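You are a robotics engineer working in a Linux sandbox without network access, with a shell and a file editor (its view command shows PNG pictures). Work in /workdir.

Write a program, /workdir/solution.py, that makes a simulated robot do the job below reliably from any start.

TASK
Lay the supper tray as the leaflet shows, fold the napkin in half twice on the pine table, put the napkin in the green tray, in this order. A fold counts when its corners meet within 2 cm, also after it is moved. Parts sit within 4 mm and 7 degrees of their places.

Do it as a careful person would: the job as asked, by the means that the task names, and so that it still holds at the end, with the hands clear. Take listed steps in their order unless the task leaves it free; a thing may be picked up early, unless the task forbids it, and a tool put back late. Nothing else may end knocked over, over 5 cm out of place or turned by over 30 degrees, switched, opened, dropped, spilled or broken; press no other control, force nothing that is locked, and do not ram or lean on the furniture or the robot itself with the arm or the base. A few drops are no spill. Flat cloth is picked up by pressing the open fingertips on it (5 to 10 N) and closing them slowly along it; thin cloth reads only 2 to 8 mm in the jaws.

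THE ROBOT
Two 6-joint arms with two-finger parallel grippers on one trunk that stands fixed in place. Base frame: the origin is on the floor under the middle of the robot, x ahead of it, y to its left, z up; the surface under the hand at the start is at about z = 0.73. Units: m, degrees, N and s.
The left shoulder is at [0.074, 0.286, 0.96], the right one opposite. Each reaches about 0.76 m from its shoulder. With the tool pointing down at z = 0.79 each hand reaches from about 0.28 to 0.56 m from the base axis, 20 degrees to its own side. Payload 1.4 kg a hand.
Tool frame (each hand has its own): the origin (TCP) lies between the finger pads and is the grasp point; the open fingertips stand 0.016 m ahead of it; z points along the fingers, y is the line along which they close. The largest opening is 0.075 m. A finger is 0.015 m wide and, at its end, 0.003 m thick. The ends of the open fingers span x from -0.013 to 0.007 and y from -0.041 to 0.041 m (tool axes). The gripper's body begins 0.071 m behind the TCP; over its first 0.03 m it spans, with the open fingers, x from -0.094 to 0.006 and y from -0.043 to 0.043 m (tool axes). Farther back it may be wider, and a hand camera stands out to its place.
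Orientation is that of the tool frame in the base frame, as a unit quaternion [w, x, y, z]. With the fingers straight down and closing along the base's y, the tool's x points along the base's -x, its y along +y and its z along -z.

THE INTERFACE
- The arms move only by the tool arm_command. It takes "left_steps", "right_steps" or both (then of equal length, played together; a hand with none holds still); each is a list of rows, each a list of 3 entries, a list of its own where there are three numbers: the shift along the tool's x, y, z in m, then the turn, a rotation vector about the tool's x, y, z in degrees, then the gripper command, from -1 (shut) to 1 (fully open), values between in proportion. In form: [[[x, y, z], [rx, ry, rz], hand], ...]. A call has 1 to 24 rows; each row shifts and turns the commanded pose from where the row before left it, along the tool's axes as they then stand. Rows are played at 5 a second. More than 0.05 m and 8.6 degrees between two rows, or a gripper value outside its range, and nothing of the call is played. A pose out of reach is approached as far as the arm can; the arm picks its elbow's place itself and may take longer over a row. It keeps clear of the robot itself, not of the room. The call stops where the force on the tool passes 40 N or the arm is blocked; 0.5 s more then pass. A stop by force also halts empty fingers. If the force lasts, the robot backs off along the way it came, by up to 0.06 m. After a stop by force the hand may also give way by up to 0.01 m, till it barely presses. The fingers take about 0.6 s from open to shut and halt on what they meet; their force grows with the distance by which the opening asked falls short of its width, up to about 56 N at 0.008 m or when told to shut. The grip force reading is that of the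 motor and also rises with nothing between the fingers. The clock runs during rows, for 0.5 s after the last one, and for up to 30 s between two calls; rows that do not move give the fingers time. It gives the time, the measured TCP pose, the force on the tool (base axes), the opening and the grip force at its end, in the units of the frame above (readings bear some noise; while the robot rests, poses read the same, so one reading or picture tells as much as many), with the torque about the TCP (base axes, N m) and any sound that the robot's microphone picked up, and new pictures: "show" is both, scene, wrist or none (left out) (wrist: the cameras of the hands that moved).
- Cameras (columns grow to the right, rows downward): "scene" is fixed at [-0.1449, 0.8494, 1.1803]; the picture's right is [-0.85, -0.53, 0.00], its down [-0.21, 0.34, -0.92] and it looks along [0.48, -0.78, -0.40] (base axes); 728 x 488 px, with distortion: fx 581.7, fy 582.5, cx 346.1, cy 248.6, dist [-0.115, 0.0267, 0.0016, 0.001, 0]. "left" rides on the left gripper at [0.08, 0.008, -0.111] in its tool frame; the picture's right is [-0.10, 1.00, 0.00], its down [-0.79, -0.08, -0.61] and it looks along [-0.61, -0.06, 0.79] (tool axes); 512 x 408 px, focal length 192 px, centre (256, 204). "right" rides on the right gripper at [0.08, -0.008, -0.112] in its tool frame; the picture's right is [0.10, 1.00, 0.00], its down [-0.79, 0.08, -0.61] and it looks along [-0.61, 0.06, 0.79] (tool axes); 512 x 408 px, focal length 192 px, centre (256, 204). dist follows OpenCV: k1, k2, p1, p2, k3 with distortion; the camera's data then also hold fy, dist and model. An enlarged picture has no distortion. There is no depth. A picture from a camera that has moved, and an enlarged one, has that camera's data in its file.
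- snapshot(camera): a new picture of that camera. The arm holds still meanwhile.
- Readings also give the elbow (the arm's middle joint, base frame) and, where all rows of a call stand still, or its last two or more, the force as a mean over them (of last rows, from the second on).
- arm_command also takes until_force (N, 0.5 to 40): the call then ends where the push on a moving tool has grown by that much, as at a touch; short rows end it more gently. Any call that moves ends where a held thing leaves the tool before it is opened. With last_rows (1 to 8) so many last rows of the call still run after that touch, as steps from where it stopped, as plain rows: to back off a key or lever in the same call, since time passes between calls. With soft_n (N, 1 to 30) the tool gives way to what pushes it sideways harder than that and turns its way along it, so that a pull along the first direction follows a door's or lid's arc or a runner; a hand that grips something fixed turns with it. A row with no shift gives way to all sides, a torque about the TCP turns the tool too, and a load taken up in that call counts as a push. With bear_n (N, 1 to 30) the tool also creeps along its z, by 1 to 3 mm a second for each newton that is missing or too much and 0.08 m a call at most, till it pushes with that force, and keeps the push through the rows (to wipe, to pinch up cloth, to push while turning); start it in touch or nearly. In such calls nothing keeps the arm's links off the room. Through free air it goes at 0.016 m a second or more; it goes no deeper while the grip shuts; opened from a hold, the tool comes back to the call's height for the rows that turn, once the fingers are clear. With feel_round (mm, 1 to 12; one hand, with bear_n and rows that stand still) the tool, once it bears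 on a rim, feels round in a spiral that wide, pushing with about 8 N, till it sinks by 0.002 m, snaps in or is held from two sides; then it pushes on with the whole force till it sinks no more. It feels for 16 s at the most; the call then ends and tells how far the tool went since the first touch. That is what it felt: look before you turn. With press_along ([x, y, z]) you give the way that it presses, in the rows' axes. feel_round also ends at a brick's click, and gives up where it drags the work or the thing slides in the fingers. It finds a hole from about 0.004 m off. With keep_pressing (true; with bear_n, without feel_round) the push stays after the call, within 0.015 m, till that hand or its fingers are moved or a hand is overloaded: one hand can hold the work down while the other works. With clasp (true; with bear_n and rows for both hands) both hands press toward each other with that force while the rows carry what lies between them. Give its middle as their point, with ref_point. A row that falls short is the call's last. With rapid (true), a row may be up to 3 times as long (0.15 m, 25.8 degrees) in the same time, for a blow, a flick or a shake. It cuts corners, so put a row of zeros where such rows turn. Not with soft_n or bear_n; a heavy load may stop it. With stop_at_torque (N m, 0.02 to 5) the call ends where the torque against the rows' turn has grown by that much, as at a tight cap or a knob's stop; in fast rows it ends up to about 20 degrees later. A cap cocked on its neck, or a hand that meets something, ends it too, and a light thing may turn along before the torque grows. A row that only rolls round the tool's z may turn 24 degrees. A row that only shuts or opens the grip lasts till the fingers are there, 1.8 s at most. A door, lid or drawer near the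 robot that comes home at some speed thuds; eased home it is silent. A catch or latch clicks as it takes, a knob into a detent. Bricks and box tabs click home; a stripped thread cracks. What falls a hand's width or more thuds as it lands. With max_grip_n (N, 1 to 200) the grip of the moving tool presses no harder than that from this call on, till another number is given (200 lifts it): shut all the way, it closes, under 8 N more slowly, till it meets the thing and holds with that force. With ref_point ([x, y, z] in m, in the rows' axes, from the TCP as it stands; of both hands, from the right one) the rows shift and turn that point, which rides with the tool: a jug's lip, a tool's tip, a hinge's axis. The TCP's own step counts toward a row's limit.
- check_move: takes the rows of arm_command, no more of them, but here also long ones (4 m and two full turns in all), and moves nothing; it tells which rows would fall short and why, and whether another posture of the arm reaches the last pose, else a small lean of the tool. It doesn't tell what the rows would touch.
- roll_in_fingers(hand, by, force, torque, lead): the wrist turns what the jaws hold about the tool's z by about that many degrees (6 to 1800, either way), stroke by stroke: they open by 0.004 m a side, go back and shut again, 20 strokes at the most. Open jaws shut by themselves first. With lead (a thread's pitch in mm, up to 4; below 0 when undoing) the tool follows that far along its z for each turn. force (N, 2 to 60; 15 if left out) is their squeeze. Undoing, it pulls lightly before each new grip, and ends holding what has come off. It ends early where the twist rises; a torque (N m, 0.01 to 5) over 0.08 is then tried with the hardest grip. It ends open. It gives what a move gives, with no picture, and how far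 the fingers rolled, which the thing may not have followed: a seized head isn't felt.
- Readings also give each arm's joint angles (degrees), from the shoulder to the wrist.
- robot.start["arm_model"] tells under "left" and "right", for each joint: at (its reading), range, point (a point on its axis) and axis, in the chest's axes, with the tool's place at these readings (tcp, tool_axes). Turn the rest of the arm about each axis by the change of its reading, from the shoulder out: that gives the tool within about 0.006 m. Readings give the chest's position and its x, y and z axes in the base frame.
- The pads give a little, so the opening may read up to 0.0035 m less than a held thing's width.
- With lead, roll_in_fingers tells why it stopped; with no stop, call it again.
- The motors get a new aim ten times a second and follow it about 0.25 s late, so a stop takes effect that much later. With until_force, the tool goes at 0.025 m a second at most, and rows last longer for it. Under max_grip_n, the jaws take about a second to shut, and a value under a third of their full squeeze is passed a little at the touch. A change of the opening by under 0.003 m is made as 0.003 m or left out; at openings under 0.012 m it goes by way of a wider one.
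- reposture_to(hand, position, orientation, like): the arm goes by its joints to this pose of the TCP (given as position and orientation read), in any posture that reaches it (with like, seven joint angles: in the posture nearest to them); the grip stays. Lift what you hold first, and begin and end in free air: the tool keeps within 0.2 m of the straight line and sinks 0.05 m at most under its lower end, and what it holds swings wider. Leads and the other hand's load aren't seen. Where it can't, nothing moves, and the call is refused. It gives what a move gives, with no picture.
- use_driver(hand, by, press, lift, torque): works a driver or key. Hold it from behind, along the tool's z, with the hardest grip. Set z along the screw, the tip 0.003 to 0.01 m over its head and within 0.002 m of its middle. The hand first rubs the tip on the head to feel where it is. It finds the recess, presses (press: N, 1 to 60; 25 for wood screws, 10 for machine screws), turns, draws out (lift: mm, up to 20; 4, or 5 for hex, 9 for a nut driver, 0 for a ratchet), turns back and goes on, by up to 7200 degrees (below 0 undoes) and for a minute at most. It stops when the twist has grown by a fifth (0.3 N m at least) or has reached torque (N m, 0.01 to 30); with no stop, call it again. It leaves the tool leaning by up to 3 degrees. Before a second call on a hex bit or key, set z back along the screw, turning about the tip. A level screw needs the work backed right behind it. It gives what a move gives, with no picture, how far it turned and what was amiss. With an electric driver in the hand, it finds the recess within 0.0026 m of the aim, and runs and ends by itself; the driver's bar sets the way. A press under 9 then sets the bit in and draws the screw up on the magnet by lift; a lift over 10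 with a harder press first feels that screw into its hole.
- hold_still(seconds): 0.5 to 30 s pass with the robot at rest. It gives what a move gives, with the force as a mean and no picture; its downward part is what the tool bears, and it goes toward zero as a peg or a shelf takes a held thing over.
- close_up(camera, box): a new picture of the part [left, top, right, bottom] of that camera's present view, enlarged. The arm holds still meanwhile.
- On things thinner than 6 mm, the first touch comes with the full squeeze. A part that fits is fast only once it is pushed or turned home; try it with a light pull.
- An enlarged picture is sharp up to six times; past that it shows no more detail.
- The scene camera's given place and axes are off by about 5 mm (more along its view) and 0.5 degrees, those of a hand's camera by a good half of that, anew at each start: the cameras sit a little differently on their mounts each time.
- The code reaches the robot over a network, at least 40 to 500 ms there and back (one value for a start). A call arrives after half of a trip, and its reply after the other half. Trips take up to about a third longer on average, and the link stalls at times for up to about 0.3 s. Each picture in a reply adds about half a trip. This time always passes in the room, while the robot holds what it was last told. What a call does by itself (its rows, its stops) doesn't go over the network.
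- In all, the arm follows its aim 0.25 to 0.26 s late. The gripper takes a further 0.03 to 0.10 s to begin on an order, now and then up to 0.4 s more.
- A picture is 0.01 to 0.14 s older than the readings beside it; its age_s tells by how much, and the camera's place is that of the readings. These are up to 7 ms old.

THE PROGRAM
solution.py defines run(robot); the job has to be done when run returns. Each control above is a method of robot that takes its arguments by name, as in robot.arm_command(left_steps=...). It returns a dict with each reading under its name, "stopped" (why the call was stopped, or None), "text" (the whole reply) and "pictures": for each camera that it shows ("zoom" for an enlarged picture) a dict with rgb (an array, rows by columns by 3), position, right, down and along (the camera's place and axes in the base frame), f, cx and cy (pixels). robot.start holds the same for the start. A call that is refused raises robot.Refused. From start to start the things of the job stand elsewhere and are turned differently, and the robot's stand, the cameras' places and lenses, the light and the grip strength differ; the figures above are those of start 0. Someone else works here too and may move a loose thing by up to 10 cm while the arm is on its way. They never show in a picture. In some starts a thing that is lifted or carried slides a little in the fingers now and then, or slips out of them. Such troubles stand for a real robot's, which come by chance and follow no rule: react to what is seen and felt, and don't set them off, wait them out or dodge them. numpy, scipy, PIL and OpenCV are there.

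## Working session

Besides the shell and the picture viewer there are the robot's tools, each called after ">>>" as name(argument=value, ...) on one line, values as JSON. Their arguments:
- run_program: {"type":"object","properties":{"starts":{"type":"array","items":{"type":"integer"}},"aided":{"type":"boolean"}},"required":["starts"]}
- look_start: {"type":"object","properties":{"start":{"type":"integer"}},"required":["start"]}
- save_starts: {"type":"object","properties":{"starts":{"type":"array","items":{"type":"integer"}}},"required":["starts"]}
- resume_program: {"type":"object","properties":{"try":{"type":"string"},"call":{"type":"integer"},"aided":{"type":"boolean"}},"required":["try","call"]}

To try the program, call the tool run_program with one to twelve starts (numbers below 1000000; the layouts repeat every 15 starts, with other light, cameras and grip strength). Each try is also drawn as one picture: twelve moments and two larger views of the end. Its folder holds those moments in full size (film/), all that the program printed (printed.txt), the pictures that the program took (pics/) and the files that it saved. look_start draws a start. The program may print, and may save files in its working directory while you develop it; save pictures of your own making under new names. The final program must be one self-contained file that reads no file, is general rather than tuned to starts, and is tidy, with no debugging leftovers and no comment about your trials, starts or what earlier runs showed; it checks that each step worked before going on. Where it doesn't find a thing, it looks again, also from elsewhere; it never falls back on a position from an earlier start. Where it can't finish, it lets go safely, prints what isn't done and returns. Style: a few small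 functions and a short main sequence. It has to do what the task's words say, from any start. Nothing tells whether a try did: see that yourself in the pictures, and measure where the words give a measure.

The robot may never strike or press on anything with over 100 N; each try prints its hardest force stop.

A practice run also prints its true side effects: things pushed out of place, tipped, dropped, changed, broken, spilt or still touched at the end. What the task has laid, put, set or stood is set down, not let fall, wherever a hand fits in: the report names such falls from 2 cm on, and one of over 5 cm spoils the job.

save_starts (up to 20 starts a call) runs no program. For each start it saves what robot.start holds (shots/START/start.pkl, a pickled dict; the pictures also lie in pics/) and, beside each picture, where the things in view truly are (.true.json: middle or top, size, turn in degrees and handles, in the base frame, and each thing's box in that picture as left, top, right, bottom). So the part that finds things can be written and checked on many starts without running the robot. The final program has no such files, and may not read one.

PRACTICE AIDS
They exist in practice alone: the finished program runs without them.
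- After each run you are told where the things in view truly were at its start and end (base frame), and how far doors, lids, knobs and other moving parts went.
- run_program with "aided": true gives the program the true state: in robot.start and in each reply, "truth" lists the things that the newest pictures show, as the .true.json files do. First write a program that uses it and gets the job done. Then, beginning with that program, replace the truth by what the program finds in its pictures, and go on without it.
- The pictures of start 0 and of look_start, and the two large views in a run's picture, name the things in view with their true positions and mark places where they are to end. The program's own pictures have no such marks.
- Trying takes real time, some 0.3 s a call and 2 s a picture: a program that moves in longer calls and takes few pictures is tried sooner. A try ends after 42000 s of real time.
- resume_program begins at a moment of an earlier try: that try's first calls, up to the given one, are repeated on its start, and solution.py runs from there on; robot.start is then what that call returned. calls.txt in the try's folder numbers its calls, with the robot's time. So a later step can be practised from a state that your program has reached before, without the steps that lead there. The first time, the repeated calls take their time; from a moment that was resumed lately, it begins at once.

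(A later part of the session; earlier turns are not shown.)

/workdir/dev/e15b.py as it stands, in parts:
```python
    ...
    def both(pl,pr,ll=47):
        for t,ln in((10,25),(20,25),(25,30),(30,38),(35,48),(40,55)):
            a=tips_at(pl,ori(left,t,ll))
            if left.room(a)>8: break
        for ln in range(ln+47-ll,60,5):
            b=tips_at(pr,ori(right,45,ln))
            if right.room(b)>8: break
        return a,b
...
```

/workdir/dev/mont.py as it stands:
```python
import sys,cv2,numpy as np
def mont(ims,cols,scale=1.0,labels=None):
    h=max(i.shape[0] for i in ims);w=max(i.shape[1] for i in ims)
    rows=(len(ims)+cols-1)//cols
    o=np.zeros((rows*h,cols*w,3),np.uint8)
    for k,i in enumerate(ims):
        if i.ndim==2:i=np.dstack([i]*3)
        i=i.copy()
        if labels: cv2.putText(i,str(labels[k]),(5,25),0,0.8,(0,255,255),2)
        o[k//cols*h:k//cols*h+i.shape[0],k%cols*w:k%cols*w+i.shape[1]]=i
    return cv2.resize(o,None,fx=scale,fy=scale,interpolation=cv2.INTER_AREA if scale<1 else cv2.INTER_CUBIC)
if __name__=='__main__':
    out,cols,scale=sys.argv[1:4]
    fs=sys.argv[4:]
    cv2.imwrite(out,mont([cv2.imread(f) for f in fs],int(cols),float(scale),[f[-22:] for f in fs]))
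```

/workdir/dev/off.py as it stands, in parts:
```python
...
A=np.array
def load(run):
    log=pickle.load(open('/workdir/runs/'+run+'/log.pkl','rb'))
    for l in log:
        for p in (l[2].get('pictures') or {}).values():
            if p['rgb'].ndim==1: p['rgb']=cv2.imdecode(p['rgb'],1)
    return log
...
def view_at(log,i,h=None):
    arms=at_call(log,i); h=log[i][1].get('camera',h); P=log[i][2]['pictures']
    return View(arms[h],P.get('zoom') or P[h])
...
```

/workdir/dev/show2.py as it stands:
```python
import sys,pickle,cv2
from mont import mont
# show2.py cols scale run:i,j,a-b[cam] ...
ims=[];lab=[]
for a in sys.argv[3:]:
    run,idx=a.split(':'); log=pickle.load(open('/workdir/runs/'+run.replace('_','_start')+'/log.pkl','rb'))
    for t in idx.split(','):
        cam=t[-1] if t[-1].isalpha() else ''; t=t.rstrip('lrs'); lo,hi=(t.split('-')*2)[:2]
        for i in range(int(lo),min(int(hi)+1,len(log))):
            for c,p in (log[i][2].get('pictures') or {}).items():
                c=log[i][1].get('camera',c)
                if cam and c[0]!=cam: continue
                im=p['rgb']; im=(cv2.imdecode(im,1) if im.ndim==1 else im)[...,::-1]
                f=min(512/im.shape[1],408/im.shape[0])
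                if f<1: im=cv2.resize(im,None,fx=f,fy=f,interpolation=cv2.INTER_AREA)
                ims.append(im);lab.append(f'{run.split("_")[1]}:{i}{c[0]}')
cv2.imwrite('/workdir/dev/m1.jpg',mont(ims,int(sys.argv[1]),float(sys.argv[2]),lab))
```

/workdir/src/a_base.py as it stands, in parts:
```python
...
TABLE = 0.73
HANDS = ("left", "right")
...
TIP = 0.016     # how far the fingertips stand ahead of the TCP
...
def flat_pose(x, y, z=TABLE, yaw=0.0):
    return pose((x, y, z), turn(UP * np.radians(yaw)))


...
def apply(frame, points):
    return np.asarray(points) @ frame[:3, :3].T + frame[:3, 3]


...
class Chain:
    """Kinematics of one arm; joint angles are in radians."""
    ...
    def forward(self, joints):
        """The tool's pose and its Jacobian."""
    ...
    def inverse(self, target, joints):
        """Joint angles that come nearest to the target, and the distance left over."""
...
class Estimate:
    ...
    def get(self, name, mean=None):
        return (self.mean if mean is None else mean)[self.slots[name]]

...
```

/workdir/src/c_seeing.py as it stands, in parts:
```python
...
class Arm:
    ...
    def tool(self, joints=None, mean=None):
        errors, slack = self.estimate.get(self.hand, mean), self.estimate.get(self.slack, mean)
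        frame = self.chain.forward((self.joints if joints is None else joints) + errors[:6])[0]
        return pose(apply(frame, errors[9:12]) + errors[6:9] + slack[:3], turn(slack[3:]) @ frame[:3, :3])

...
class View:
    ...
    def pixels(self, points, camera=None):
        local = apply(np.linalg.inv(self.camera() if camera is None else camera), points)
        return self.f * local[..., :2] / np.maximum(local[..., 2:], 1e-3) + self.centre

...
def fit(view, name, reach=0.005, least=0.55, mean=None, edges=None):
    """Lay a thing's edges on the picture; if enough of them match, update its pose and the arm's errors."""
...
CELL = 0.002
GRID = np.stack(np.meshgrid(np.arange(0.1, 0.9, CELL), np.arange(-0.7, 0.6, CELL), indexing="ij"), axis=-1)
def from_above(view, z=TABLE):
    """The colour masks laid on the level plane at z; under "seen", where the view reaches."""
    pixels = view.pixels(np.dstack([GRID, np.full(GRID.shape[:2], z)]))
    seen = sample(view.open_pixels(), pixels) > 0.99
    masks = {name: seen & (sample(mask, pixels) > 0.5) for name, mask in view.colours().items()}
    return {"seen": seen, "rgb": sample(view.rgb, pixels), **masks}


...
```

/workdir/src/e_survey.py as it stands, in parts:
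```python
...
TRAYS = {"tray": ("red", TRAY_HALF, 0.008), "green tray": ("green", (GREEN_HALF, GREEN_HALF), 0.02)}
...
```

View /workdir/dev/m1.jpg

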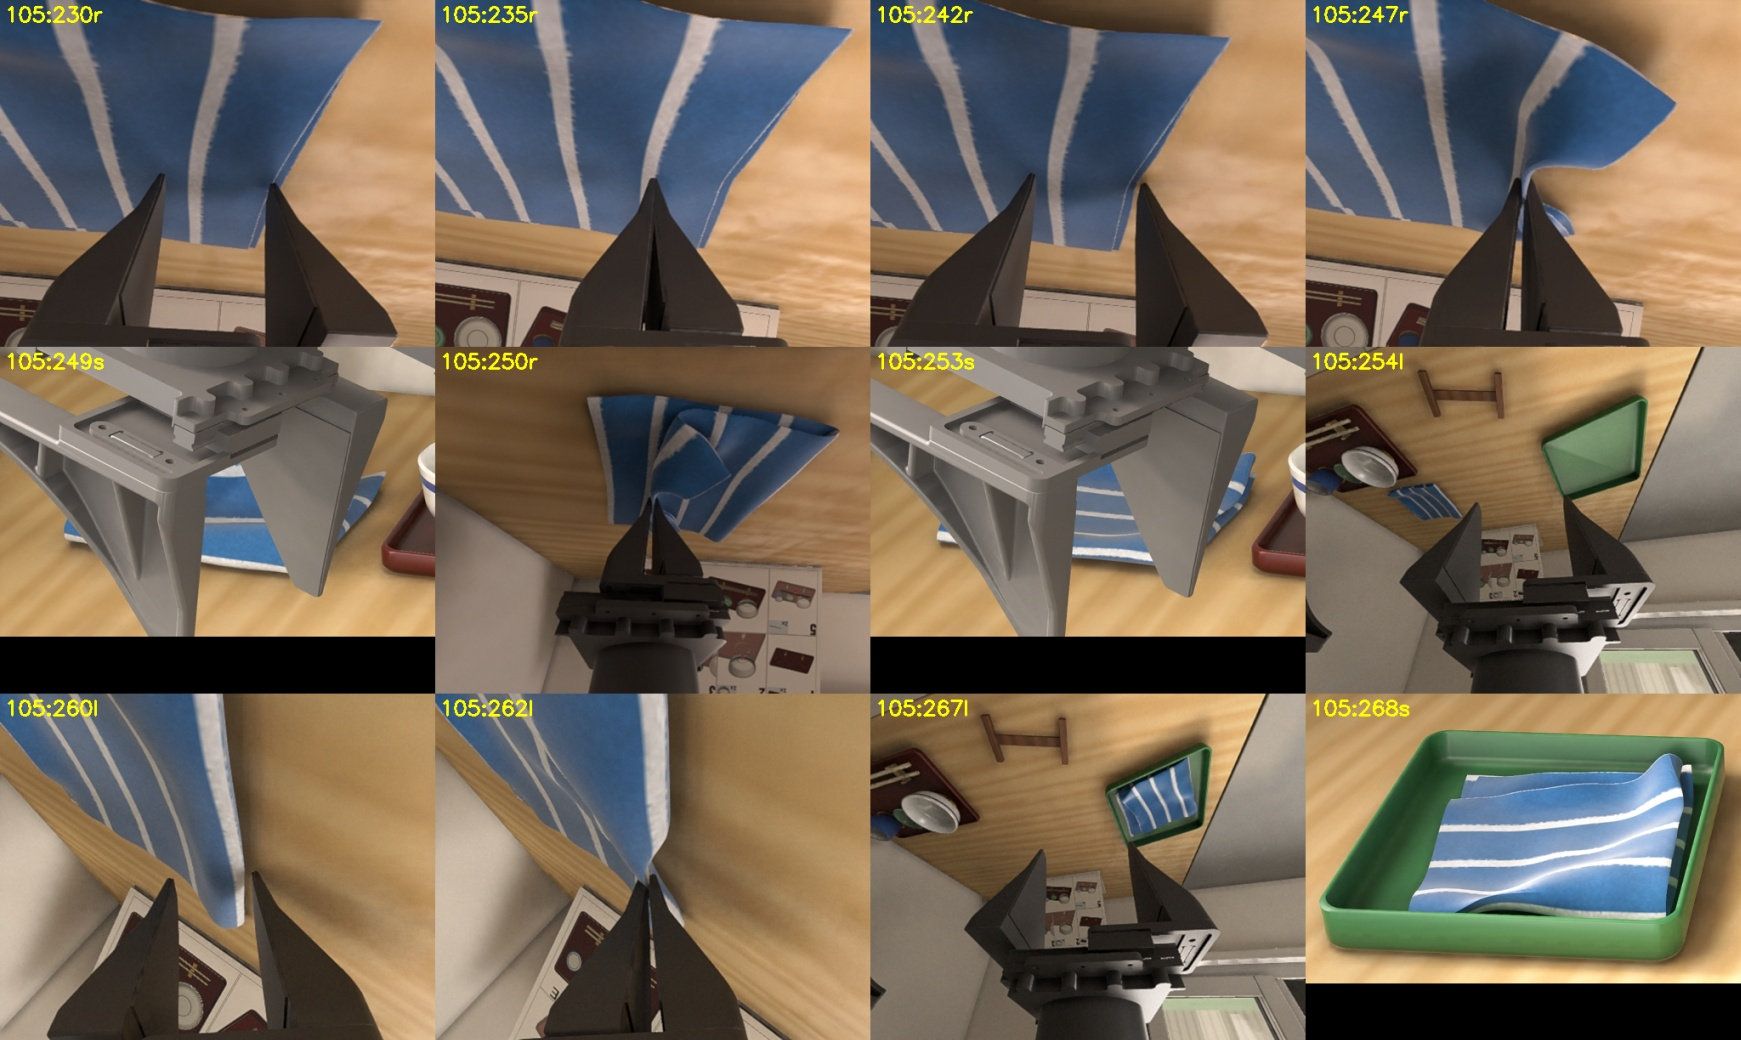

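```bash
cd /workdir/dev; python3 - <<'E'
import pickle,numpy as np
L=pickle.load(open('/workdir/runs/029_start109/log.pkl','rb'))
for i in (76,79,81,82,83): print(i,L[i][2]['right_joint angles'],L[i][2]['right_elbow'])
print(L[0][2]['arm_model']['right']['range'])
L=pickle.load(open('/workdir/runs/029_start105/log.pkl','rb'))
for i in (225,227,228,229,237,239,240): print(i,L[i][2]['right_joint angles'],L[i][2]['right_position'],np.round(np.sum([r[0] for r in L[i][1]['right_steps']],0),3),[p['age_s'] for p in (L[i][2].get('pictures') or {}).values()])
print(L[227][2]['text'][:300])
for i in(227,239): print([round(np.linalg.norm(r[0])*1e3) for r in L[i][1]['right_steps']])
E
grep -A45 "plan first chopstick 4.22" ../runs/029_start117/out.txt | cut -d' ' -f2- | cut -c1-90 | sort | uniq -c | sort -rn | head -5
grep -n "close_up\|HELD\|drift\|NOTE\|^#.*o=" ../runs/029_start117/out.txt | sed -n '/NOTE strip/,$p' | cut -d: -f2- | sed -n '/NOTE end/,$p' | cut -c1-150
```

```text
76 [-4.3, 63.5, 0.0, 42.4, 44.1, 107.8, 39.3] [0.3159, -0.3189, 1.0781]
79 [-4.3, 70.3, 0.0, 31.6, 62.5, 107.8, 39.2] [0.328, -0.32, 1.049]
81 [-4.5, 70.7, 0.0, 34.5, 67.5, 107.8, 38.5] [0.3281, -0.321, 1.047]
82 [-4.5, 71.8, 0.0, 34.9, 64.1, 107.8, 38.3] [0.33, -0.3211, 1.0432]
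83 [22.4, 6.0, 0.0, 80.4, 75.2, 92.6, 16.9] [0.1041, -0.2819, 1.223]
[[-148.0, 173.0], [-88.0, 118.0], [0.0, 0.0], [2.0, 175.0], [-88.0, 88.0], [2.0, 178.0], [-118.0, 118.0]]
225 [32.5, 5.2, 0.0, 87.5, 74.9, 96.7, 23.4] [0.317, -0.1384, 1.0267] [-0.078  0.149 -0.205] [0.093, 0.099]
227 [35.5, 79.1, 0.0, 21.9, 64.6, 108.0, 34.4] [0.5281, 0.0002, 0.7806] [-0.145  0.145  0.286] [0.089]
228 [34.7, 70.6, 0.0, 39.0, 49.5, 107.8, 33.6] [0.5454, 0.0024, 0.785] [-0.004 -0.006  0.016] []
229 [34.4, 74.3, 0.0, 39.0, 49.0, 107.0, 33.5] [0.5372, -0.0039, 0.7495] [ 0.05  -0.011  0.048] []
237 [33.6, 4.7, 0.0, 86.5, 76.1, 98.3, 24.6] [0.3145, -0.1378, 1.0335] [ 0.141 -0.131 -0.276] [0.088, 0.094]
239 [35.7, 75.2, 0.0, 25.6, 62.2, 107.5, 34.1] [0.5322, 0.007, 0.8004] [-0.143  0.146  0.287] [0.083]
240 [34.7, 72.4, 0.0, 38.2, 51.6, 107.5, 33.2] [0.5355, -0.0028, 0.7699] [ 0.01  -0.009  0.03 ] []
t: 272.0
left_position: [0.3382, 0.3179, 0.9298]
left_orientation: [0.083, 0.177, 0.981, -0.018]
left_force: [0.7, -0.5, -0.2]
left_wrist_torque: [-0.01, 0.05, -0.01]
left_opening: 0.075
left_grip_force: 0.1
left_joint angles: [-2.6, 3.1, 0.0, 112.0, 56.0, 85.9, -22.7]
left_elbow: [0.094, 0.3021, 1.
[29, 29, 29, 29, 29, 29, 29, 29, 29, 29, 29, 29]
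[29, 29, 29, 29, 29, 29, 29, 29, 29, 29, 29, 29]
     41 right hand would fall short: row 3 (row 3: the arm would meet the robot's body; short by 0
      4 right hand would fall short: row 2, 3 (row 2: the arm would meet the robot's body; short b
      1   plan first chopstick 4.22 tilt 10 spins 35 20
   NOTE end 3
#1004 t=623.5 {'max_grip_n': 200}  r2 [0.488 0.017 0.768] F[-1.6, -0.6, -0.4] o=48.0 g=0
#1005 t=625.6   r6 [0.488 0.018 0.751] F[0.2, -0.4, 10.1] o=47.8 g=0
   drift press [-1.5 -2.1  3.2][0.1 0.3 0.1]
#1006 close_up {'camera': 'right', 'box': [126, 70, 386, 278]}
#1007 t=628.4   r7 [0.488 0.017 0.75 ] F[-2.6, -1.0, 6.0] o=20.8 g=1
   drift ease [ 0.6  9.3 -0.6][ 2.3 -0.5  0.2]
#1008 t=629.9   r3 [0.487 0.013 0.752] F[-0.3, -0.6, 0.1] o=20.6 g=0
#1009 t=632.7   r4 [0.486 0.007 0.752] F[-0.9, -0.9, 0.9] o=8.6 g=51
   HELD [8.6] [3.7]
#1010 close_up {'camera': 'right', 'box': [126, 70, 386, 278]}
#1011 t=638.5 {'show': 'wrist'}  r22 [ 0.472 -0.21   0.79 ] F[0.3, 0.2, -0.3] o=8.2 g=51
   NOTE right end 6
#1012 close_up {'camera': 'scene', 'box': [218, 192, 353, 282]}
#1013 t=641.1 {'show': 'wrist'}  r5 [ 0.474 -0.238  0.769] F[-0.2, -0.6, -1.0] o=8.2 g=51
#1014 t=642.9   r1 [ 0.474 -0.241  0.763] F[-1.1, 0.6, -0.3] o=15.1 g=1
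#1015 t=646.7 {'show': 'wrist'}  r15 [ 0.472 -0.254  0.847] F[0.6, 0.3, -1.4] o=15.1 g=0
#1016 close_up {'camera': 'scene', 'box': [218, 192, 353, 282]}
#1017 t=649.9 {'show': 'wrist'}  l8 [0.273 0.052 1.028] F[0.7, -0.9, 2.1] o=74.8 g=0 r8 [ 0.269 -0.235  1.027] F[0.8, -0.2, -0.2] o=74.5 g=0
#1018 t=652.8   r6 [ 0.329 -0.353  0.936] F[-1.3, 1.0, 0.2] o=74.5 g=0
#1019 t=657.0 {'show': 'wrist'}  l14 [ 0.488 -0.161  0.816] F[0.5, -0.2, -0.2] o=34.8 g=0
   NOTE edge 14
#1020 t=658.5 {'max_grip_n': 200}  l2 [ 0.492 -0.149  0.784] F[-1.1, 0.0, 0.8] o=34.8 g=0
#1021 t=660.6   l6 [ 0.492 -0.148  0.763] F[1.2, -1.3, 2.0] o=34.7 g=0
   drift press [-1.4 -0.9  1.8][ 0.1  0.1 -0.3]
#1022 t=662.2   l4 [ 0.496 -0.16   0.762] F[-0.5, 1.5, 0.7] o=34.8 g=0
#1023 close_up {'camera': 'left', 'box': [126, 70, 386, 278]}
#1024 t=664.8   l6 [ 0.495 -0.168  0.761] F[-0.9, 0.3, 1.8] o=2.9 g=13
#1025 close_up {'camera': 'left', 'box': [126, 70, 386, 278]}
   HELD 2.9
#1026 t=671.0   l24 [0.432 0.141 0.808] F[0.7, -0.8, -0.5] o=2.8 g=13
#1027 t=674.1   l11 [0.388 0.274 0.773] F[-0.1, -1.2, 0.4] o=2.8 g=14
#1028 t=675.5   l2 [0.388 0.273 0.774] F[-0.3, -1.3, 0.0] o=15.5 g=0
#1029 t=677.8   l7 [0.383 0.282 0.875] F[1.5, 0.1, -0.8] o=15.5 g=0
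#1030 t=680.2 {'show': 'wrist'}  l8 [0.27  0.053 1.029] F[-1.0, 2.1, -2.6] o=75.0 g=0 r8 [ 0.274 -0.234  1.034] F[0.0, -0.5, -1.9] o=74.5 g=0
#1031 close_up {'camera': 'scene', 'box': [128, 283, 315, 409]}
```

```bash
cd /workdir/dev; cat > dev1.py <<'E'
from off import *
for d in sorted(sum([glob.glob('/workdir/runs/%s*'%r) for r in sys.argv[1:]],[])):
    log=pickle.load(open(d+'/log.pkl','rb')); s=log[0][2]; C={h:Chain(s['arm_model'][h],A(s['chest position'])) for h in HANDS}
    for i,(n,k,r,st) in enumerate(log):
        if n!='arm_command' or not st or 'bear_n' in k: continue
        for a in pickle.loads(st)[1]:
            h=a['hand']
            if h+'_steps' not in k or a.get('load'): continue
            q=np.degrees(C[h].inverse(a['aim'],a['joints'])[0]); m=np.delete(r[h+'_joint angles'],2)
            if np.abs(q-m)[1:4].max()>7: print(d[-12:],i,h[0],len(k[h+'_steps']),'from',np.degrees(a['joints']).round(),'want',q.round(),'got',m.round(),((r[h+'_position']-a['aim'][:3,3])*1e3).round(),(r['stopped'] or '')[30:60])
E
python3 dev1.py 012 014 019 02 | cut -c1-220 | head -40; python3 - <<'E'
import pickle,numpy as np
L=pickle.load(open('/workdir/runs/029_start109/log.pkl','rb'))
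print(L[79][1]); print(L[79][2]['text'][-900:])
E
```

```text
/023_start53 1 l 12 from [ 35.  14. 131.   9.  98. -58.] want [22. 33. 89. 46. 92. 22.] got [ 62.  23. 143.  -8. 122. -35.] [-150.  -32.  -80.] 
/023_start53 1 r 12 from [ 35.  19. 124.  18.  99. -59.] want [-16.   9. 113.  58.  80. -66.] got [  8.  32.  68.  64.  98. -90.] [212.  89.  82.] 
/027_start35 274 l 10 from [43. 58. 54. 24. 92. -3.] want [36. 84. 22. 26. 81. 50.] got [36. 87. 15. 30. 81. 49.] [ 2. -1.  4.] 
029_start105 227 r 12 from [32.  5. 88. 75. 97. 23.] want [ 36.  83.  12.  69. 108.  35.] got [ 36.  79.  22.  65. 108.  34.] [ -9.  -7. -13.] 
029_start109 79 r 6 from [ -4.  64.  42.  44. 108.  39.] want [ -4.  70.  16.  64. 108.  39.] got [ -4.  70.  32.  62. 108.  39.] [-46.   4. -84.]  the arm was blocked; the comm
029_start109 81 r 7 from [ -4.  70.  31.  63. 108.  39.] want [-6. 54. 38. 62. 89.  2.] got [ -4.  71.  34.  68. 108.  38.] [ -28.  -12. -135.]  the force on the tool passed 
029_start109 82 r 6 from [ -5.  70.  35.  67. 108.  38.] want [ -5.  74.  13.  86. 108.  38.] got [ -4.  72.  35.  64. 108.  38.] [  9.  -1. -71.]  the force on the tool passed 
029_start109 83 r 10 from [ -5.  72.  35.  64. 108.  38.] want [23.  4. 88. 68. 93. 17.] got [22.  6. 80. 75. 93. 17.] [-3. -4. 20.] : the arm was blocked; the com
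029_start109 134 r 5 from [ 22.  68.  39.  64.  85. -66.] want [ 22.  73.  16.  83.  85. -66.] got [ 22.  70.  28.  68.  84. -66.] [ 23.   9. -23.] 
029_start109 135 r 11 from [ 22.  70.  27.  69.  84. -66.] want [23.  4. 88. 68. 93. 17.] got [22. 14. 65. 79. 92. 16.] [32.  9. 48.] 
029_start109 136 r 13 from [22. 14. 65. 79. 92. 16.] want [19. 60. 58. 32. 90.  4.] got [19. 50. 81. 26. 90.  4.] [-73. -29. -29.] 
{'right_steps': [[[-0.005551966105411754, 0.0010137488854617405, -0.008255179317348704], [-7.720497145537197e-16, 2.585322930244017e-16, -1.5810497599158676e-15], 1.0], [[-0.005551966105411754, 0.0010137488854617405, -0.008255179317348704], [-7.720497145537197e-16, 2.585322930244017e-16, -1.5810497599158676e-15], 1.0], [[-0.005551966105411754, 0.001013748885461796, -0.00825517931734876], [-7.720497145537197e-16, 2.585322930244017e-16, -1.5810497599158676e-15], 1.0], [[-0.005551966105411976, 0.001013748885461796, -0.00825517931734876], [-7.720497145537197e-16, 2.585322930244017e-16, -1.5810497599158676e-15], 1.0], [[-0.005551966105411754, 0.0010137488854618515, -0.00825517931734876], [-7.720497145537197e-16, 2.585322930244017e-16, -1.5810497599158676e-15], 1.0], [[-0.005551966105411976, 0.001013748885461796, -0.008255179317348649], [-7.720497145537197e-16, 2.585322930244017e-16, -1.5810497599158676e-15], 1.0]]}
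t: 93.2
left_position: [0.3391, 0.3999, 0.9256]
left_orientation: [0.035, -0.001, 0.999, -0.01]
left_force: [0.8, 0.9, -0.1]
left_wrist_torque: [-0.01, 0.06, -0.01]
left_opening: 0.075
left_grip_force: 0.0
left_joint angles: [-18.4, 12.3, 0.0, 102.8, 61.5, 87.6, -18.1]
left_elbow: [0.1319, 0.3239, 1.2181]
right_position: [0.609, -0.3662, 0.8157]
right_orientation: [0.173, 0.382, 0.901, -0.106]
right_force: [0.3, -0.3, -1.0]
right_wrist_torque: [-0.01, 0.05, 0.01]
right_opening: 0.0747
right_grip_force: 0.1
right_joint angles: [-4.3, 70.3, 0.0, 31.6, 62.5, 107.8, 39.2]
right_elbow: [0.328, -0.32, 1.049]
right joints allow a turn about the tool's z of: [80.0, -10.0]
chest position: [-0.0001, 0.0001, 0.96]
chest axes: [[1.0, 0.0, 0.0], [0.0, 1.0, 0.0], [0.0, 0.0, 1.0]]
stops so far: 1
stopped in row 6 (right hand): the arm was blocked; the commanded pose is now the measured one
```

View /workdir/runs/029_start109/film.png

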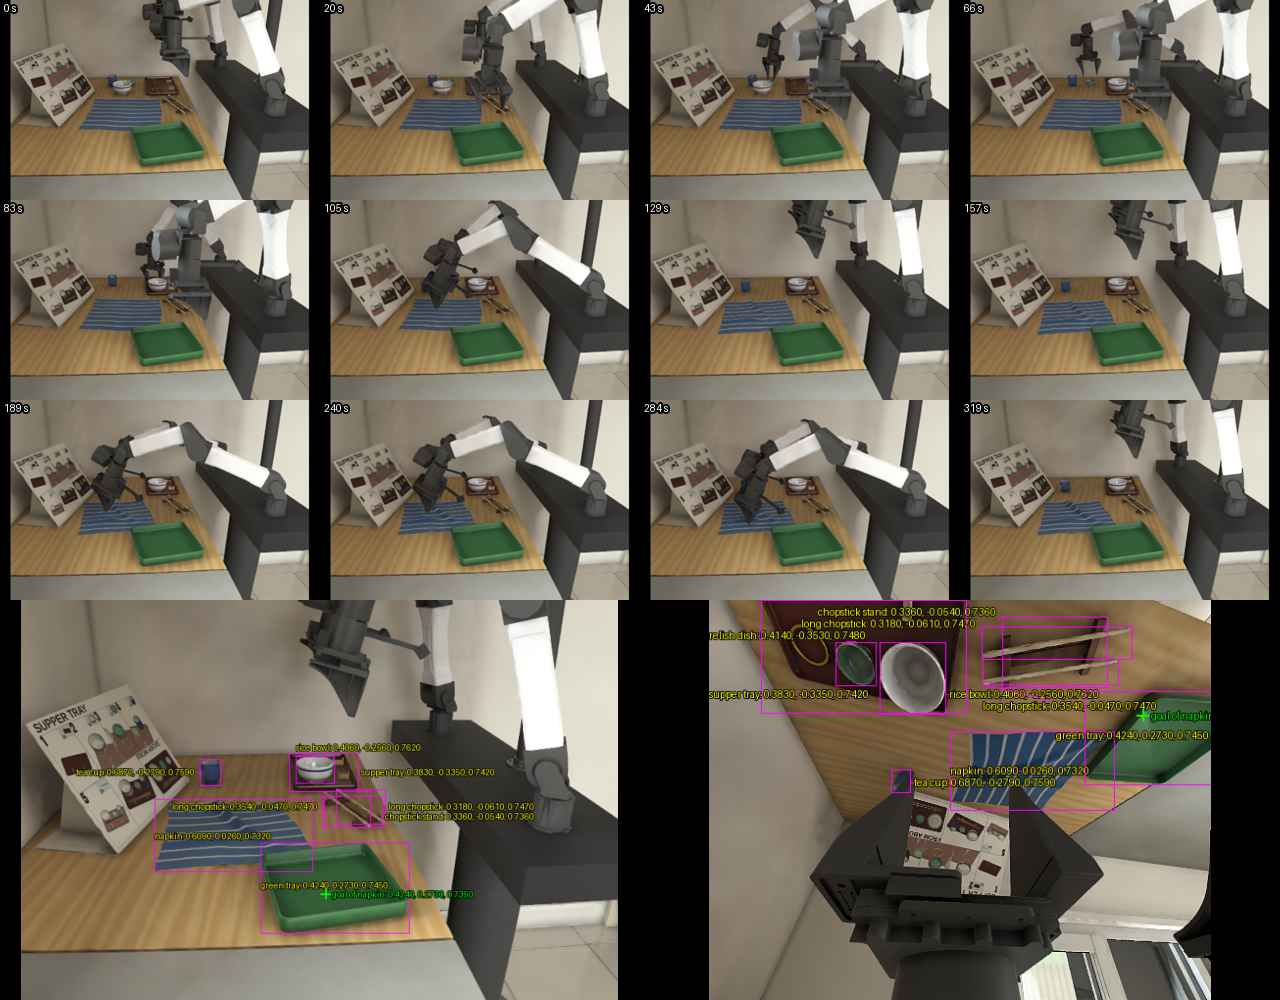

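```bash
cd /workdir/dev; sed -i 's/if np.abs(q-m)\[1:4\].max()>7: print/if q[2]<32: print/' dev1.py; python3 dev1.py 012 014 019 02 | grep -v start109 | cut -c1-170 | head -24; python3 - <<'E'
import pickle,glob,numpy as np
from off import *
s=pickle.load(open('/workdir/shots/0/start.pkl','rb')); C=Chain(s['arm_model']['right'],A(s['chest position']))
for e in (0,5,10,15,20,25,30): print(e,np.linalg.svd(C.forward(np.radians([0,70,e,60,100,0]))[1])[1][-1].round(4),end='; ')
print()
for d in sorted(glob.glob('/workdir/runs/*start*')):
    n=int(d.split('start')[1].split('_')[0])
    if n%15!=4: continue
    try: log=pickle.load(open(d+'/log.pkl','rb'))
    except: continue
    T=[t['own_corners'] for l in log for t in l[2].get('truth') or [] if t['name']=='napkin']
    G=[t['centre'] for l in log for t in l[2].get('truth') or [] if t['name']=='green tray']
    if T: print(d[-12:],T[0][2],T[-1][2],T[-1][0],G[-1])
for n in range(15):
    T={t['name']:t for f in glob.glob(f'/workdir/shots/{n}/pics/*.true.json') for t in (lambda d: d if isinstance(d,list) else d['things'])(json.load(open(f)))}
    g=T['green tray']; W=np.linalg.inv(flat_pose(*g['centre'][:2],TABLE,g['yaw']+90)); c=T['napkin']['own_corners']
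    print(n,(apply(W,c[2])*1e3).round(),(apply(W,c[1])*1e3).round())
E
python3 show2.py 3 1.1 029_109:2l,4l,83l; python3 - <<'E'
import pickle,cv2,numpy as np
from off import *
log=load('029_start109'); ims=[]
for i in [1,2,4]+[j for j in range(84,135) if 'left' in (log[j][2].get('pictures') or {})][:5]:
    v=view_at(log,i,'left'); u=np.int32(v.pixels(A([.426,.169,.735]))); im=np.pad(log[i][2]['pictures']['left']['rgb'],((60,60),(60,60),(0,0)))
    if 0<u[0]<512 and 0<u[1]<408: ims.append(cv2.resize(im[u[1]+10:u[1]+110,u[0]:u[0]+120,::-1],None,fx=3.5,fy=3.5,interpolation=cv2.INTER_CUBIC))
cv2.imwrite('m1.jpg',mont(ims,4,1,['']*len(ims)))
E
```

```text
/014_start30 91 r 3 from [32. 81. 43. 14. 51. 51.] want [32. 79. 32. 38. 58. 45.] got [32. 79. 32. 38. 58. 45.] [ 1. -2. -4.] 
/014_start35 56 r 18 from [ 27.  48.  83.  45.  81. -60.] want [ 16.  52.  23.  74.  87. -72.] got [ 16.  49.  29.  72.  86. -71.] [-3.  2. -1.] 
/014_start35 65 r 4 from [ 13.  68.  55.  32.  82. -78.] want [ 12.  77.  22.  65.  81. -78.] got [ 13.  76.  22.  65.  81. -78.] [2. 2. 5.] 
/014_start35 76 r 11 from [ 5. 63. 60. 43. 62. 18.] want [18. 68. 28. 67. 69. 30.] got [18. 67. 28. 66. 70. 30.] [-1. -1. -4.] 
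/014_start35 83 r 3 from [26. 82. 41. 14. 49. 53.] want [26. 80. 29. 38. 56. 46.] got [26. 81. 27. 39. 56. 46.] [-1.  0. -0.] 
/014_start37 76 r 10 from [14. 70. 46. 45. 75.  3.] want [25. 68. 27. 61. 76. 15.] got [25. 69. 26. 62. 76. 14.] [-1. -1. -0.] 
/014_start37 83 r 4 from [35. 80. 39. 21. 60. 37.] want [36. 79. 26. 42. 69. 32.] got [36. 79. 25. 42. 68. 32.] [2. 1. 3.] 
/014_start50 56 r 18 from [ 27.  48.  83.  44.  81. -60.] want [ 16.  49.  30.  70.  87. -72.] got [ 16.  48.  32.  69.  86. -71.] [-3.  4. -2.] 
/014_start52 65 l 4 from [ 23.  66.  56.  33.  89. -68.] want [ 23.  73.  29.  63.  84. -67.] got [ 23.  72.  30.  62.  84. -68.] [-1. -1. -2.] 
/014_start52 76 r 11 from [10. 60. 64. 44. 67. 14.] want [23. 68. 28. 68. 71. 27.] got [23. 66. 31. 67. 71. 27.] [-4. -0. -2.] 
/014_start53 80 r 4 from [34. 78. 43. 32. 54. 45.] want [35. 81. 22. 58. 62. 42.] got [35. 81. 22. 58. 61. 42.] [-3. -1. -4.] 
/019_start37 60 r 10 from [ 28.  47.  59.  66.  90. -65.] want [ 21.  66.  31.  43. 100. -76.] got [ 21.  69.  25.  46.  99. -76.] [ 2. -0.  2.] 
/019_start38 78 l 8 from [35. 61. 62. 39. 87. 39.] want [40. 77. 31. 55. 88. 45.] got [41. 76. 32. 54. 88. 44.] [-1. -3. -3.] 
/019_start50 48 r 8 from [ 20.  13. 113.  49.  80. -55.] want [ 14.  72.  31.  71.  65. -71.] got [ 14.  73.  27.  72.  65. -71.] [ 5.  3. 10.] 
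/021_start37 56 r 10 from [ 28.  45.  56.  68.  91. -65.] want [ 21.  66.  31.  43. 100. -76.] got [ 21.  66.  29.  45.  99. -76.] [-1.  2.  4.] 
/021_start38 68 l 3 from [34. 74. 40. 64. 88. 34.] want [33. 76. 28. 64. 94. 32.] got [33. 78. 24. 65. 94. 32.] [ 6. -4.  5.] 
/021_start38 73 l 1 from [32. 77. 31. 61. 93. 32.] want [33. 77. 30. 62. 94. 32.] got [32. 77. 32. 61. 94. 32.] [-5.  5. -9.] 
/021_start38 74 l 4 from [32. 77. 32. 61. 94. 32.] want [33. 77. 32. 61. 94. 32.] got [32. 76. 33. 61. 94. 32.] [-1.  3. -1.] 
/021_start52 72 l 3 from [ 33.  70.  45.  46. 100.  32.] want [ 32.  77.  29.  50. 103.  30.] got [ 32.  76.  31.  50. 102.  30.] [-4. -0. -1.] 
/022_start30 113 l 17 from [10. 65. 41. 54. 46. 21.] want [23. 87. 24. 37. 52. 36.] got [23. 89. 18. 41. 52. 36.] [ 6. -0. 10.] 
/022_start30 115 l 1 from [23. 89. 18. 41. 52. 36.] want [23. 89. 18. 41. 52. 36.] got [23. 88. 22. 38. 52. 36.] [ -2.   3. -12.] 
/022_start52 57 r 10 from [ 28.  47.  53.  69.  91. -65.] want [ 21.  66.  32.  43. 100. -76.] got [ 21.  64.  32.  43. 100. -76.] [-2.  0.  8.] 
/025_start30 19 l 7 from [38. 74. 41. 34. 82. 42.] want [40. 82. 31. 30. 77. 48.] got [40. 82. 29. 32. 77. 48.] [4. 1. 4.] 
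/025_start30 20 l 10 from [40. 83. 28. 32. 77. 48.] want [ 35.  70.  25.  69. 100.  31.] got [ 35.  70.  27.  67. 100.  31.] [-0. -1. -9.] 
0 0.0246; 5 0.0157; 10 0.0067; 15 0.0022; 20 0.0111; 25 0.02; 30 0.0288; 
s/003_start4 [0.426, 0.169, 0.735] [0.426, 0.169, 0.735] [0.726, -0.18, 0.731] [0.424, 0.273, 0.745]
/006_start34 [0.426, 0.169, 0.735] [0.504, 0.114, 0.737] [0.591, -0.145, 0.731] [0.467, 0.211, 0.746]
/012_start49 [0.426, 0.169, 0.735] [0.426, 0.169, 0.735] [0.726, -0.18, 0.731] [0.424, 0.273, 0.745]
/028_start94 [0.426, 0.169, 0.735] [0.426, 0.169, 0.735] [0.726, -0.18, 0.731] [0.424, 0.273, 0.745]
029_start109 [0.426, 0.169, 0.735] [0.426, 0.169, 0.735] [0.775, -0.132, 0.731] [0.424, 0.273, 0.745]
0 [-135.  -97.    1.] [ 176. -181.    1.]
1 [  7. -86.  29.] [315. -45.   1.]
2 [-75. -75.  20.] [239. -77.   2.]
3 [ -59. -106.   21.] [ 253. -159.    1.]
4 [ -16. -103.    5.] [ 296. -185.    1.]
5 [ -33. -114.    1.] [ 280. -196.    1.]
6 [ -30. -152.    1.] [ 192. -122.    1.]
7 [-133. -104.    5.] [ 188. -113.    1.]
8 [   0. -135.    1.] [320. -87.   1.]
9 [ -48. -105.   38.] [ 267. -112.    1.]
10 [-25. -75.  21.] [288. -92.   1.]
11 [  13. -116.    1.] [ 336. -129.    1.]
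12 [-105.  -45.   31.] [ 174. -179.    1.]
13 [ -79. -158.    1.] [ 238. -101.    1.]
14 [ -23. -106.   23.] [ 293. -149.    1.]
```

View /workdir/dev/m1.jpg

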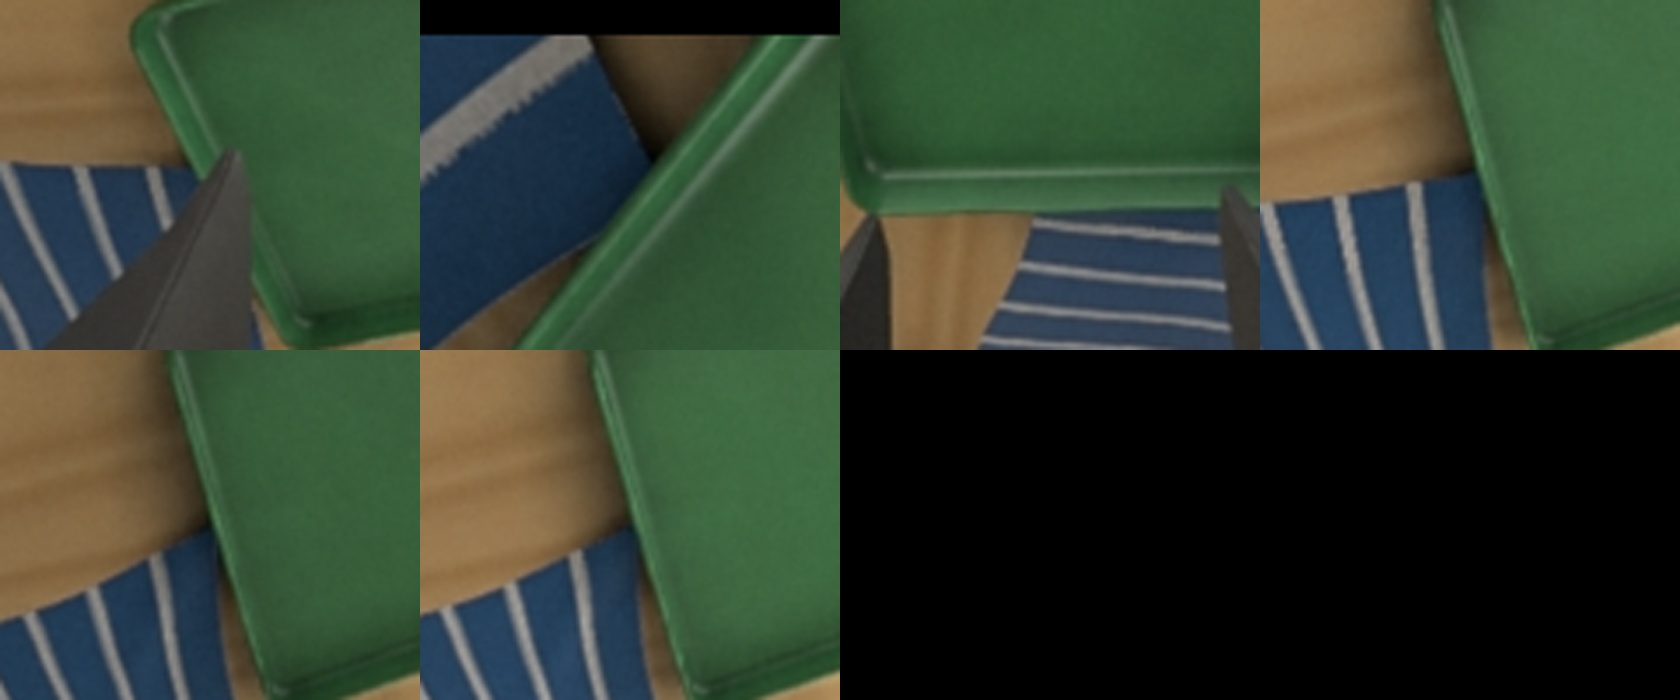

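```bash
cd /workdir/dev
python3 - <<'E'
from off import *
VERB[0]=False
ims=[]
for run,i in (('029_start105',239),('029_start117',1003)):
    log=load(run); v=view_at(log,i,'right')
    for t in TRAYS: fit(v,t,.007,.45)
    m=from_above(v); im=np.uint8(np.clip(m['rgb'][...,::-1],0,255)); im[~m['seen']]//=3; im[m['cloth'],1]=200
    p=apply(v.arm.tool(),(0,0,TIP)); c=np.int32((p[:2]-GRID[0,0])/CELL); im[c[0],c[1]]=(0,0,255)
    ims.append(cv2.resize(im[c[0]-50:c[0]+50,c[1]-70:c[1]+50],None,fx=3.5,fy=3.5,interpolation=cv2.INTER_NEAREST))
for i in (1006,1010,1011,1013,1015,1025):
    P=log[i][2]['pictures']; im=(P.get('zoom') or P['right'])['rgb'][...,::-1]
    if 'zoom' not in P: im=im[30:278,100:410]
    ims.append(cv2.resize(im,(420,336),interpolation=cv2.INTER_AREA))
cv2.imwrite('m1.jpg',mont(ims,4,1,list('ab')+['1006','1010','1011','1013','1015','1025']))
E
cat cl3.py | cut -c1-260
```

```text
def gap_between(a,ha,b,hb):
    def one(a,ha,b,hb):
        c=rectangle(*ha); P=np.concatenate([np.linspace(p,q,12) for p,q in zip(c,np.roll(c,1,0))]); f=np.linalg.inv(b)@a
        q=np.abs(P@f[:2,:2].T+f[:2,3])-hb; return (np.linalg.norm(np.maximum(q,0),axis=1)+np.minimum(q.max(axis=1),0)).min()
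    return min(one(a,ha,b,hb),one(b,hb,a,ha))
def plan_drag(N,tray,green,stand):
    H=(.163,.163); cs=np.c_[rectangle(*H),np.zeros(4)]; far=max(apply(N,cs)[:,0].max(),tray[0,3]+.37)
    def cost(v):
        f=flat_pose(v[0],v[1],TABLE,v[2]*200)
        lack=[need-gap_between(f,H,o,h) for o,h,need in((green,(.102,.102),.016),(tray,TRAY_HALF,.008),(stand,(.032,.095),.014))]+[(apply(f,cs)[:,0].max()-far)*.3]
        return np.sum(np.maximum(lack,0)**2)+.002*np.sum((v-v0)**2)+.03*v[2]**2
    from scipy.optimize import minimize
    v0=np.r_[N[:2,3],yaw_of(N[:3,0])/200]
    b=min((minimize(cost,v0+[dx,0,a],method='Powell',options=dict(xtol=1e-3,direc=np.eye(3)*.01)) for dx in(0,.06) for a in(-.04,.04)),key=lambda r:r.fun)
    return flat_pose(*b.x[:2],TABLE,b.x[2]*200),np.sqrt([cost(v0),b.fun])
def frame_of(C):
    u=unit(flat(C[1])-flat(C[0])); d=unit(flat(C[0])-flat(C[3])); c=flat(C[0])+(u-d)*.161
    return flat_pose(*c,yaw_of(d+np.cross(u,UP)))
def drag(a,N,M,F=5,w=.07):
    p=A([.04,-.10,CLOTH]); y=yaw_of(apply(N,p)-a.chain.points[0])-yaw_of(N[:3,0])
    t=max(least_tilt(a,[apply(f,p)+UP*.05],yaw_of(f[:3,0])+y,5) for f in(N,M)); h=tips_at(p,pointing(y,t))
    travel(a,shifted(N@h,UP*.03),w); look(a)
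    stroke({a:[(shifted(N@h,UP*z),w,f) for z,f in((.016,0),(.006,0),(0,0),(0,F/2),(0,F))]}); drift({a:N@h},'touch'); feel_height(a,CLOTH)
    D=difference(N,M); n=3+int(np.linalg.norm(D*[1,1,1,.15,.15,.15])/.008)
    stroke({a:[(advanced(N,D*[k**.7,k**1.6,0,0,0,k])@h,w,F) for k in np.linspace(0,1,n)[1:]]+[(M@h,w,F/2),(M@h,w,1)]}); drift({a:M@h},'dragged')
    stroke({a:[(shifted(M@h,UP*z),w,0) for z in(0,.008,.025,.05,.08)]},show='wrist')
def fold1(arms,nap,yl,w1=.053,F1=8,amount=.031,IN=.015,LE=25):
    left,right=arms; sg={left:1,right:-1}; est=left.estimate
    C=nap(); ml,mr=flat((C[1]+C[2])/2),flat((C[0]+C[3])/2); u=unit(ml-mr); d=np.cross(u,UP); c=(ml+mr)/2
    p={a:c+sg[a]*u*(.161-IN) for a in arms}
    T={a:least_tilt(a,[p[a]+UP*.06],yaw_of(-sg[a]*u),5) for a in arms}; print('tilt',list(T.values()))
    R={a:pointing(yaw_of(-sg[a]*u),T[a]) for a in arms}; G={a:tips_at(p[a],R[a]) for a in arms}
    hover(G,w1); gather(G,w1,F1,amount); shut(G,show='wrist'); C=nap('pinched')
    print('NOTE sides',[round(np.linalg.norm(C[i]-C[j])*1e3) for i,j in((1,2),(0,3))])
    move({a:[shifted(a.tool(),UP*.04),leaned(a,p[a]+UP*.175,R[a],d)] for a in arms},step=.02)
    xf=est.where('tray')[0,3]+.115; yc=yl-.161
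    R={a:pointing(-sg[a]*90,T[a]) for a in arms}
    at=lambda a,s,h,lo=0:leaned(a,A([xf+s,yc+sg[a]*(.162-IN),TABLE+h]),R[a],X,lo)
    far=min(.24,.69-xf); print('xf',xf,yc,far)
    move({a:[at(a,far,.17,40)] for a in arms},step=.02)
    move({a:[at(a,far-.01,.15,40),at(a,.10,.10,40),at(a,.03,.03,LE),at(a,0,.012,LE)] for a in arms},step=.02)
    move({a:[at(a,-.002,.016,LE)] for a in arms},opening=.016); move({a:[at(a,-.008,.04,LE),at(a,0,.09,LE)] for a in arms},step=.015,show='wrist')
    return nap('FOLD1')
def carry(a,nap,mid,u,LC=42):
    est=a.estimate; d=np.cross(u,UP)
    travel(a,overlook(a,mid+u*.05,.26),.035); v=look(a)
    P=GRID[from_above(v,TABLE+.008)['blue']]-mid[:2]; b=P@u[:2]; b=b[(abs(P@d[:2])<.012)&(abs(b)<.14)].max(); print('NOTE edge',round((b+.08)*1e3))
    e=mid+u*b; tilt=next(t for t in range(10,46,5) if a.room(tips_at(e+UP*.03,lean(pointing(yaw_of(d),t),-u,LC)))>10 or t==45)
    R=lean(pointing(yaw_of(d),tilt),-u,LC); travel(a,finger_at(e+u*.012+UP*.05,R,u,.035),.035)
    under(a,[e+u*.012,e-u*.014],u,R); nap('held')
    green=est.where('green tray'); g=green[:3,1]; R2=pointing(yaw_of(g)-90,tilt)
    to=lambda s,h,lo=LC:leaned(a,green[:3,3]+g*s+UP*h,R2,-g,lo)
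    move({a:[shifted(a.tool(),UP*.04+u*.01),to(-.17,.075),to(-.07,.065),to(0,.055),to(.066,.04,30),to(.07,.025,25)]},step=.016)
    grip([a],.016,2); move({a:[to(.1,.07,25),leaned(a,green[:3,3]+[-.03,0,.17],pointing(0),X)]},step=.02,opening=WIDE,show='wrist'); scene_zoom(green[:3,3],.14); nap('TRAY')
```

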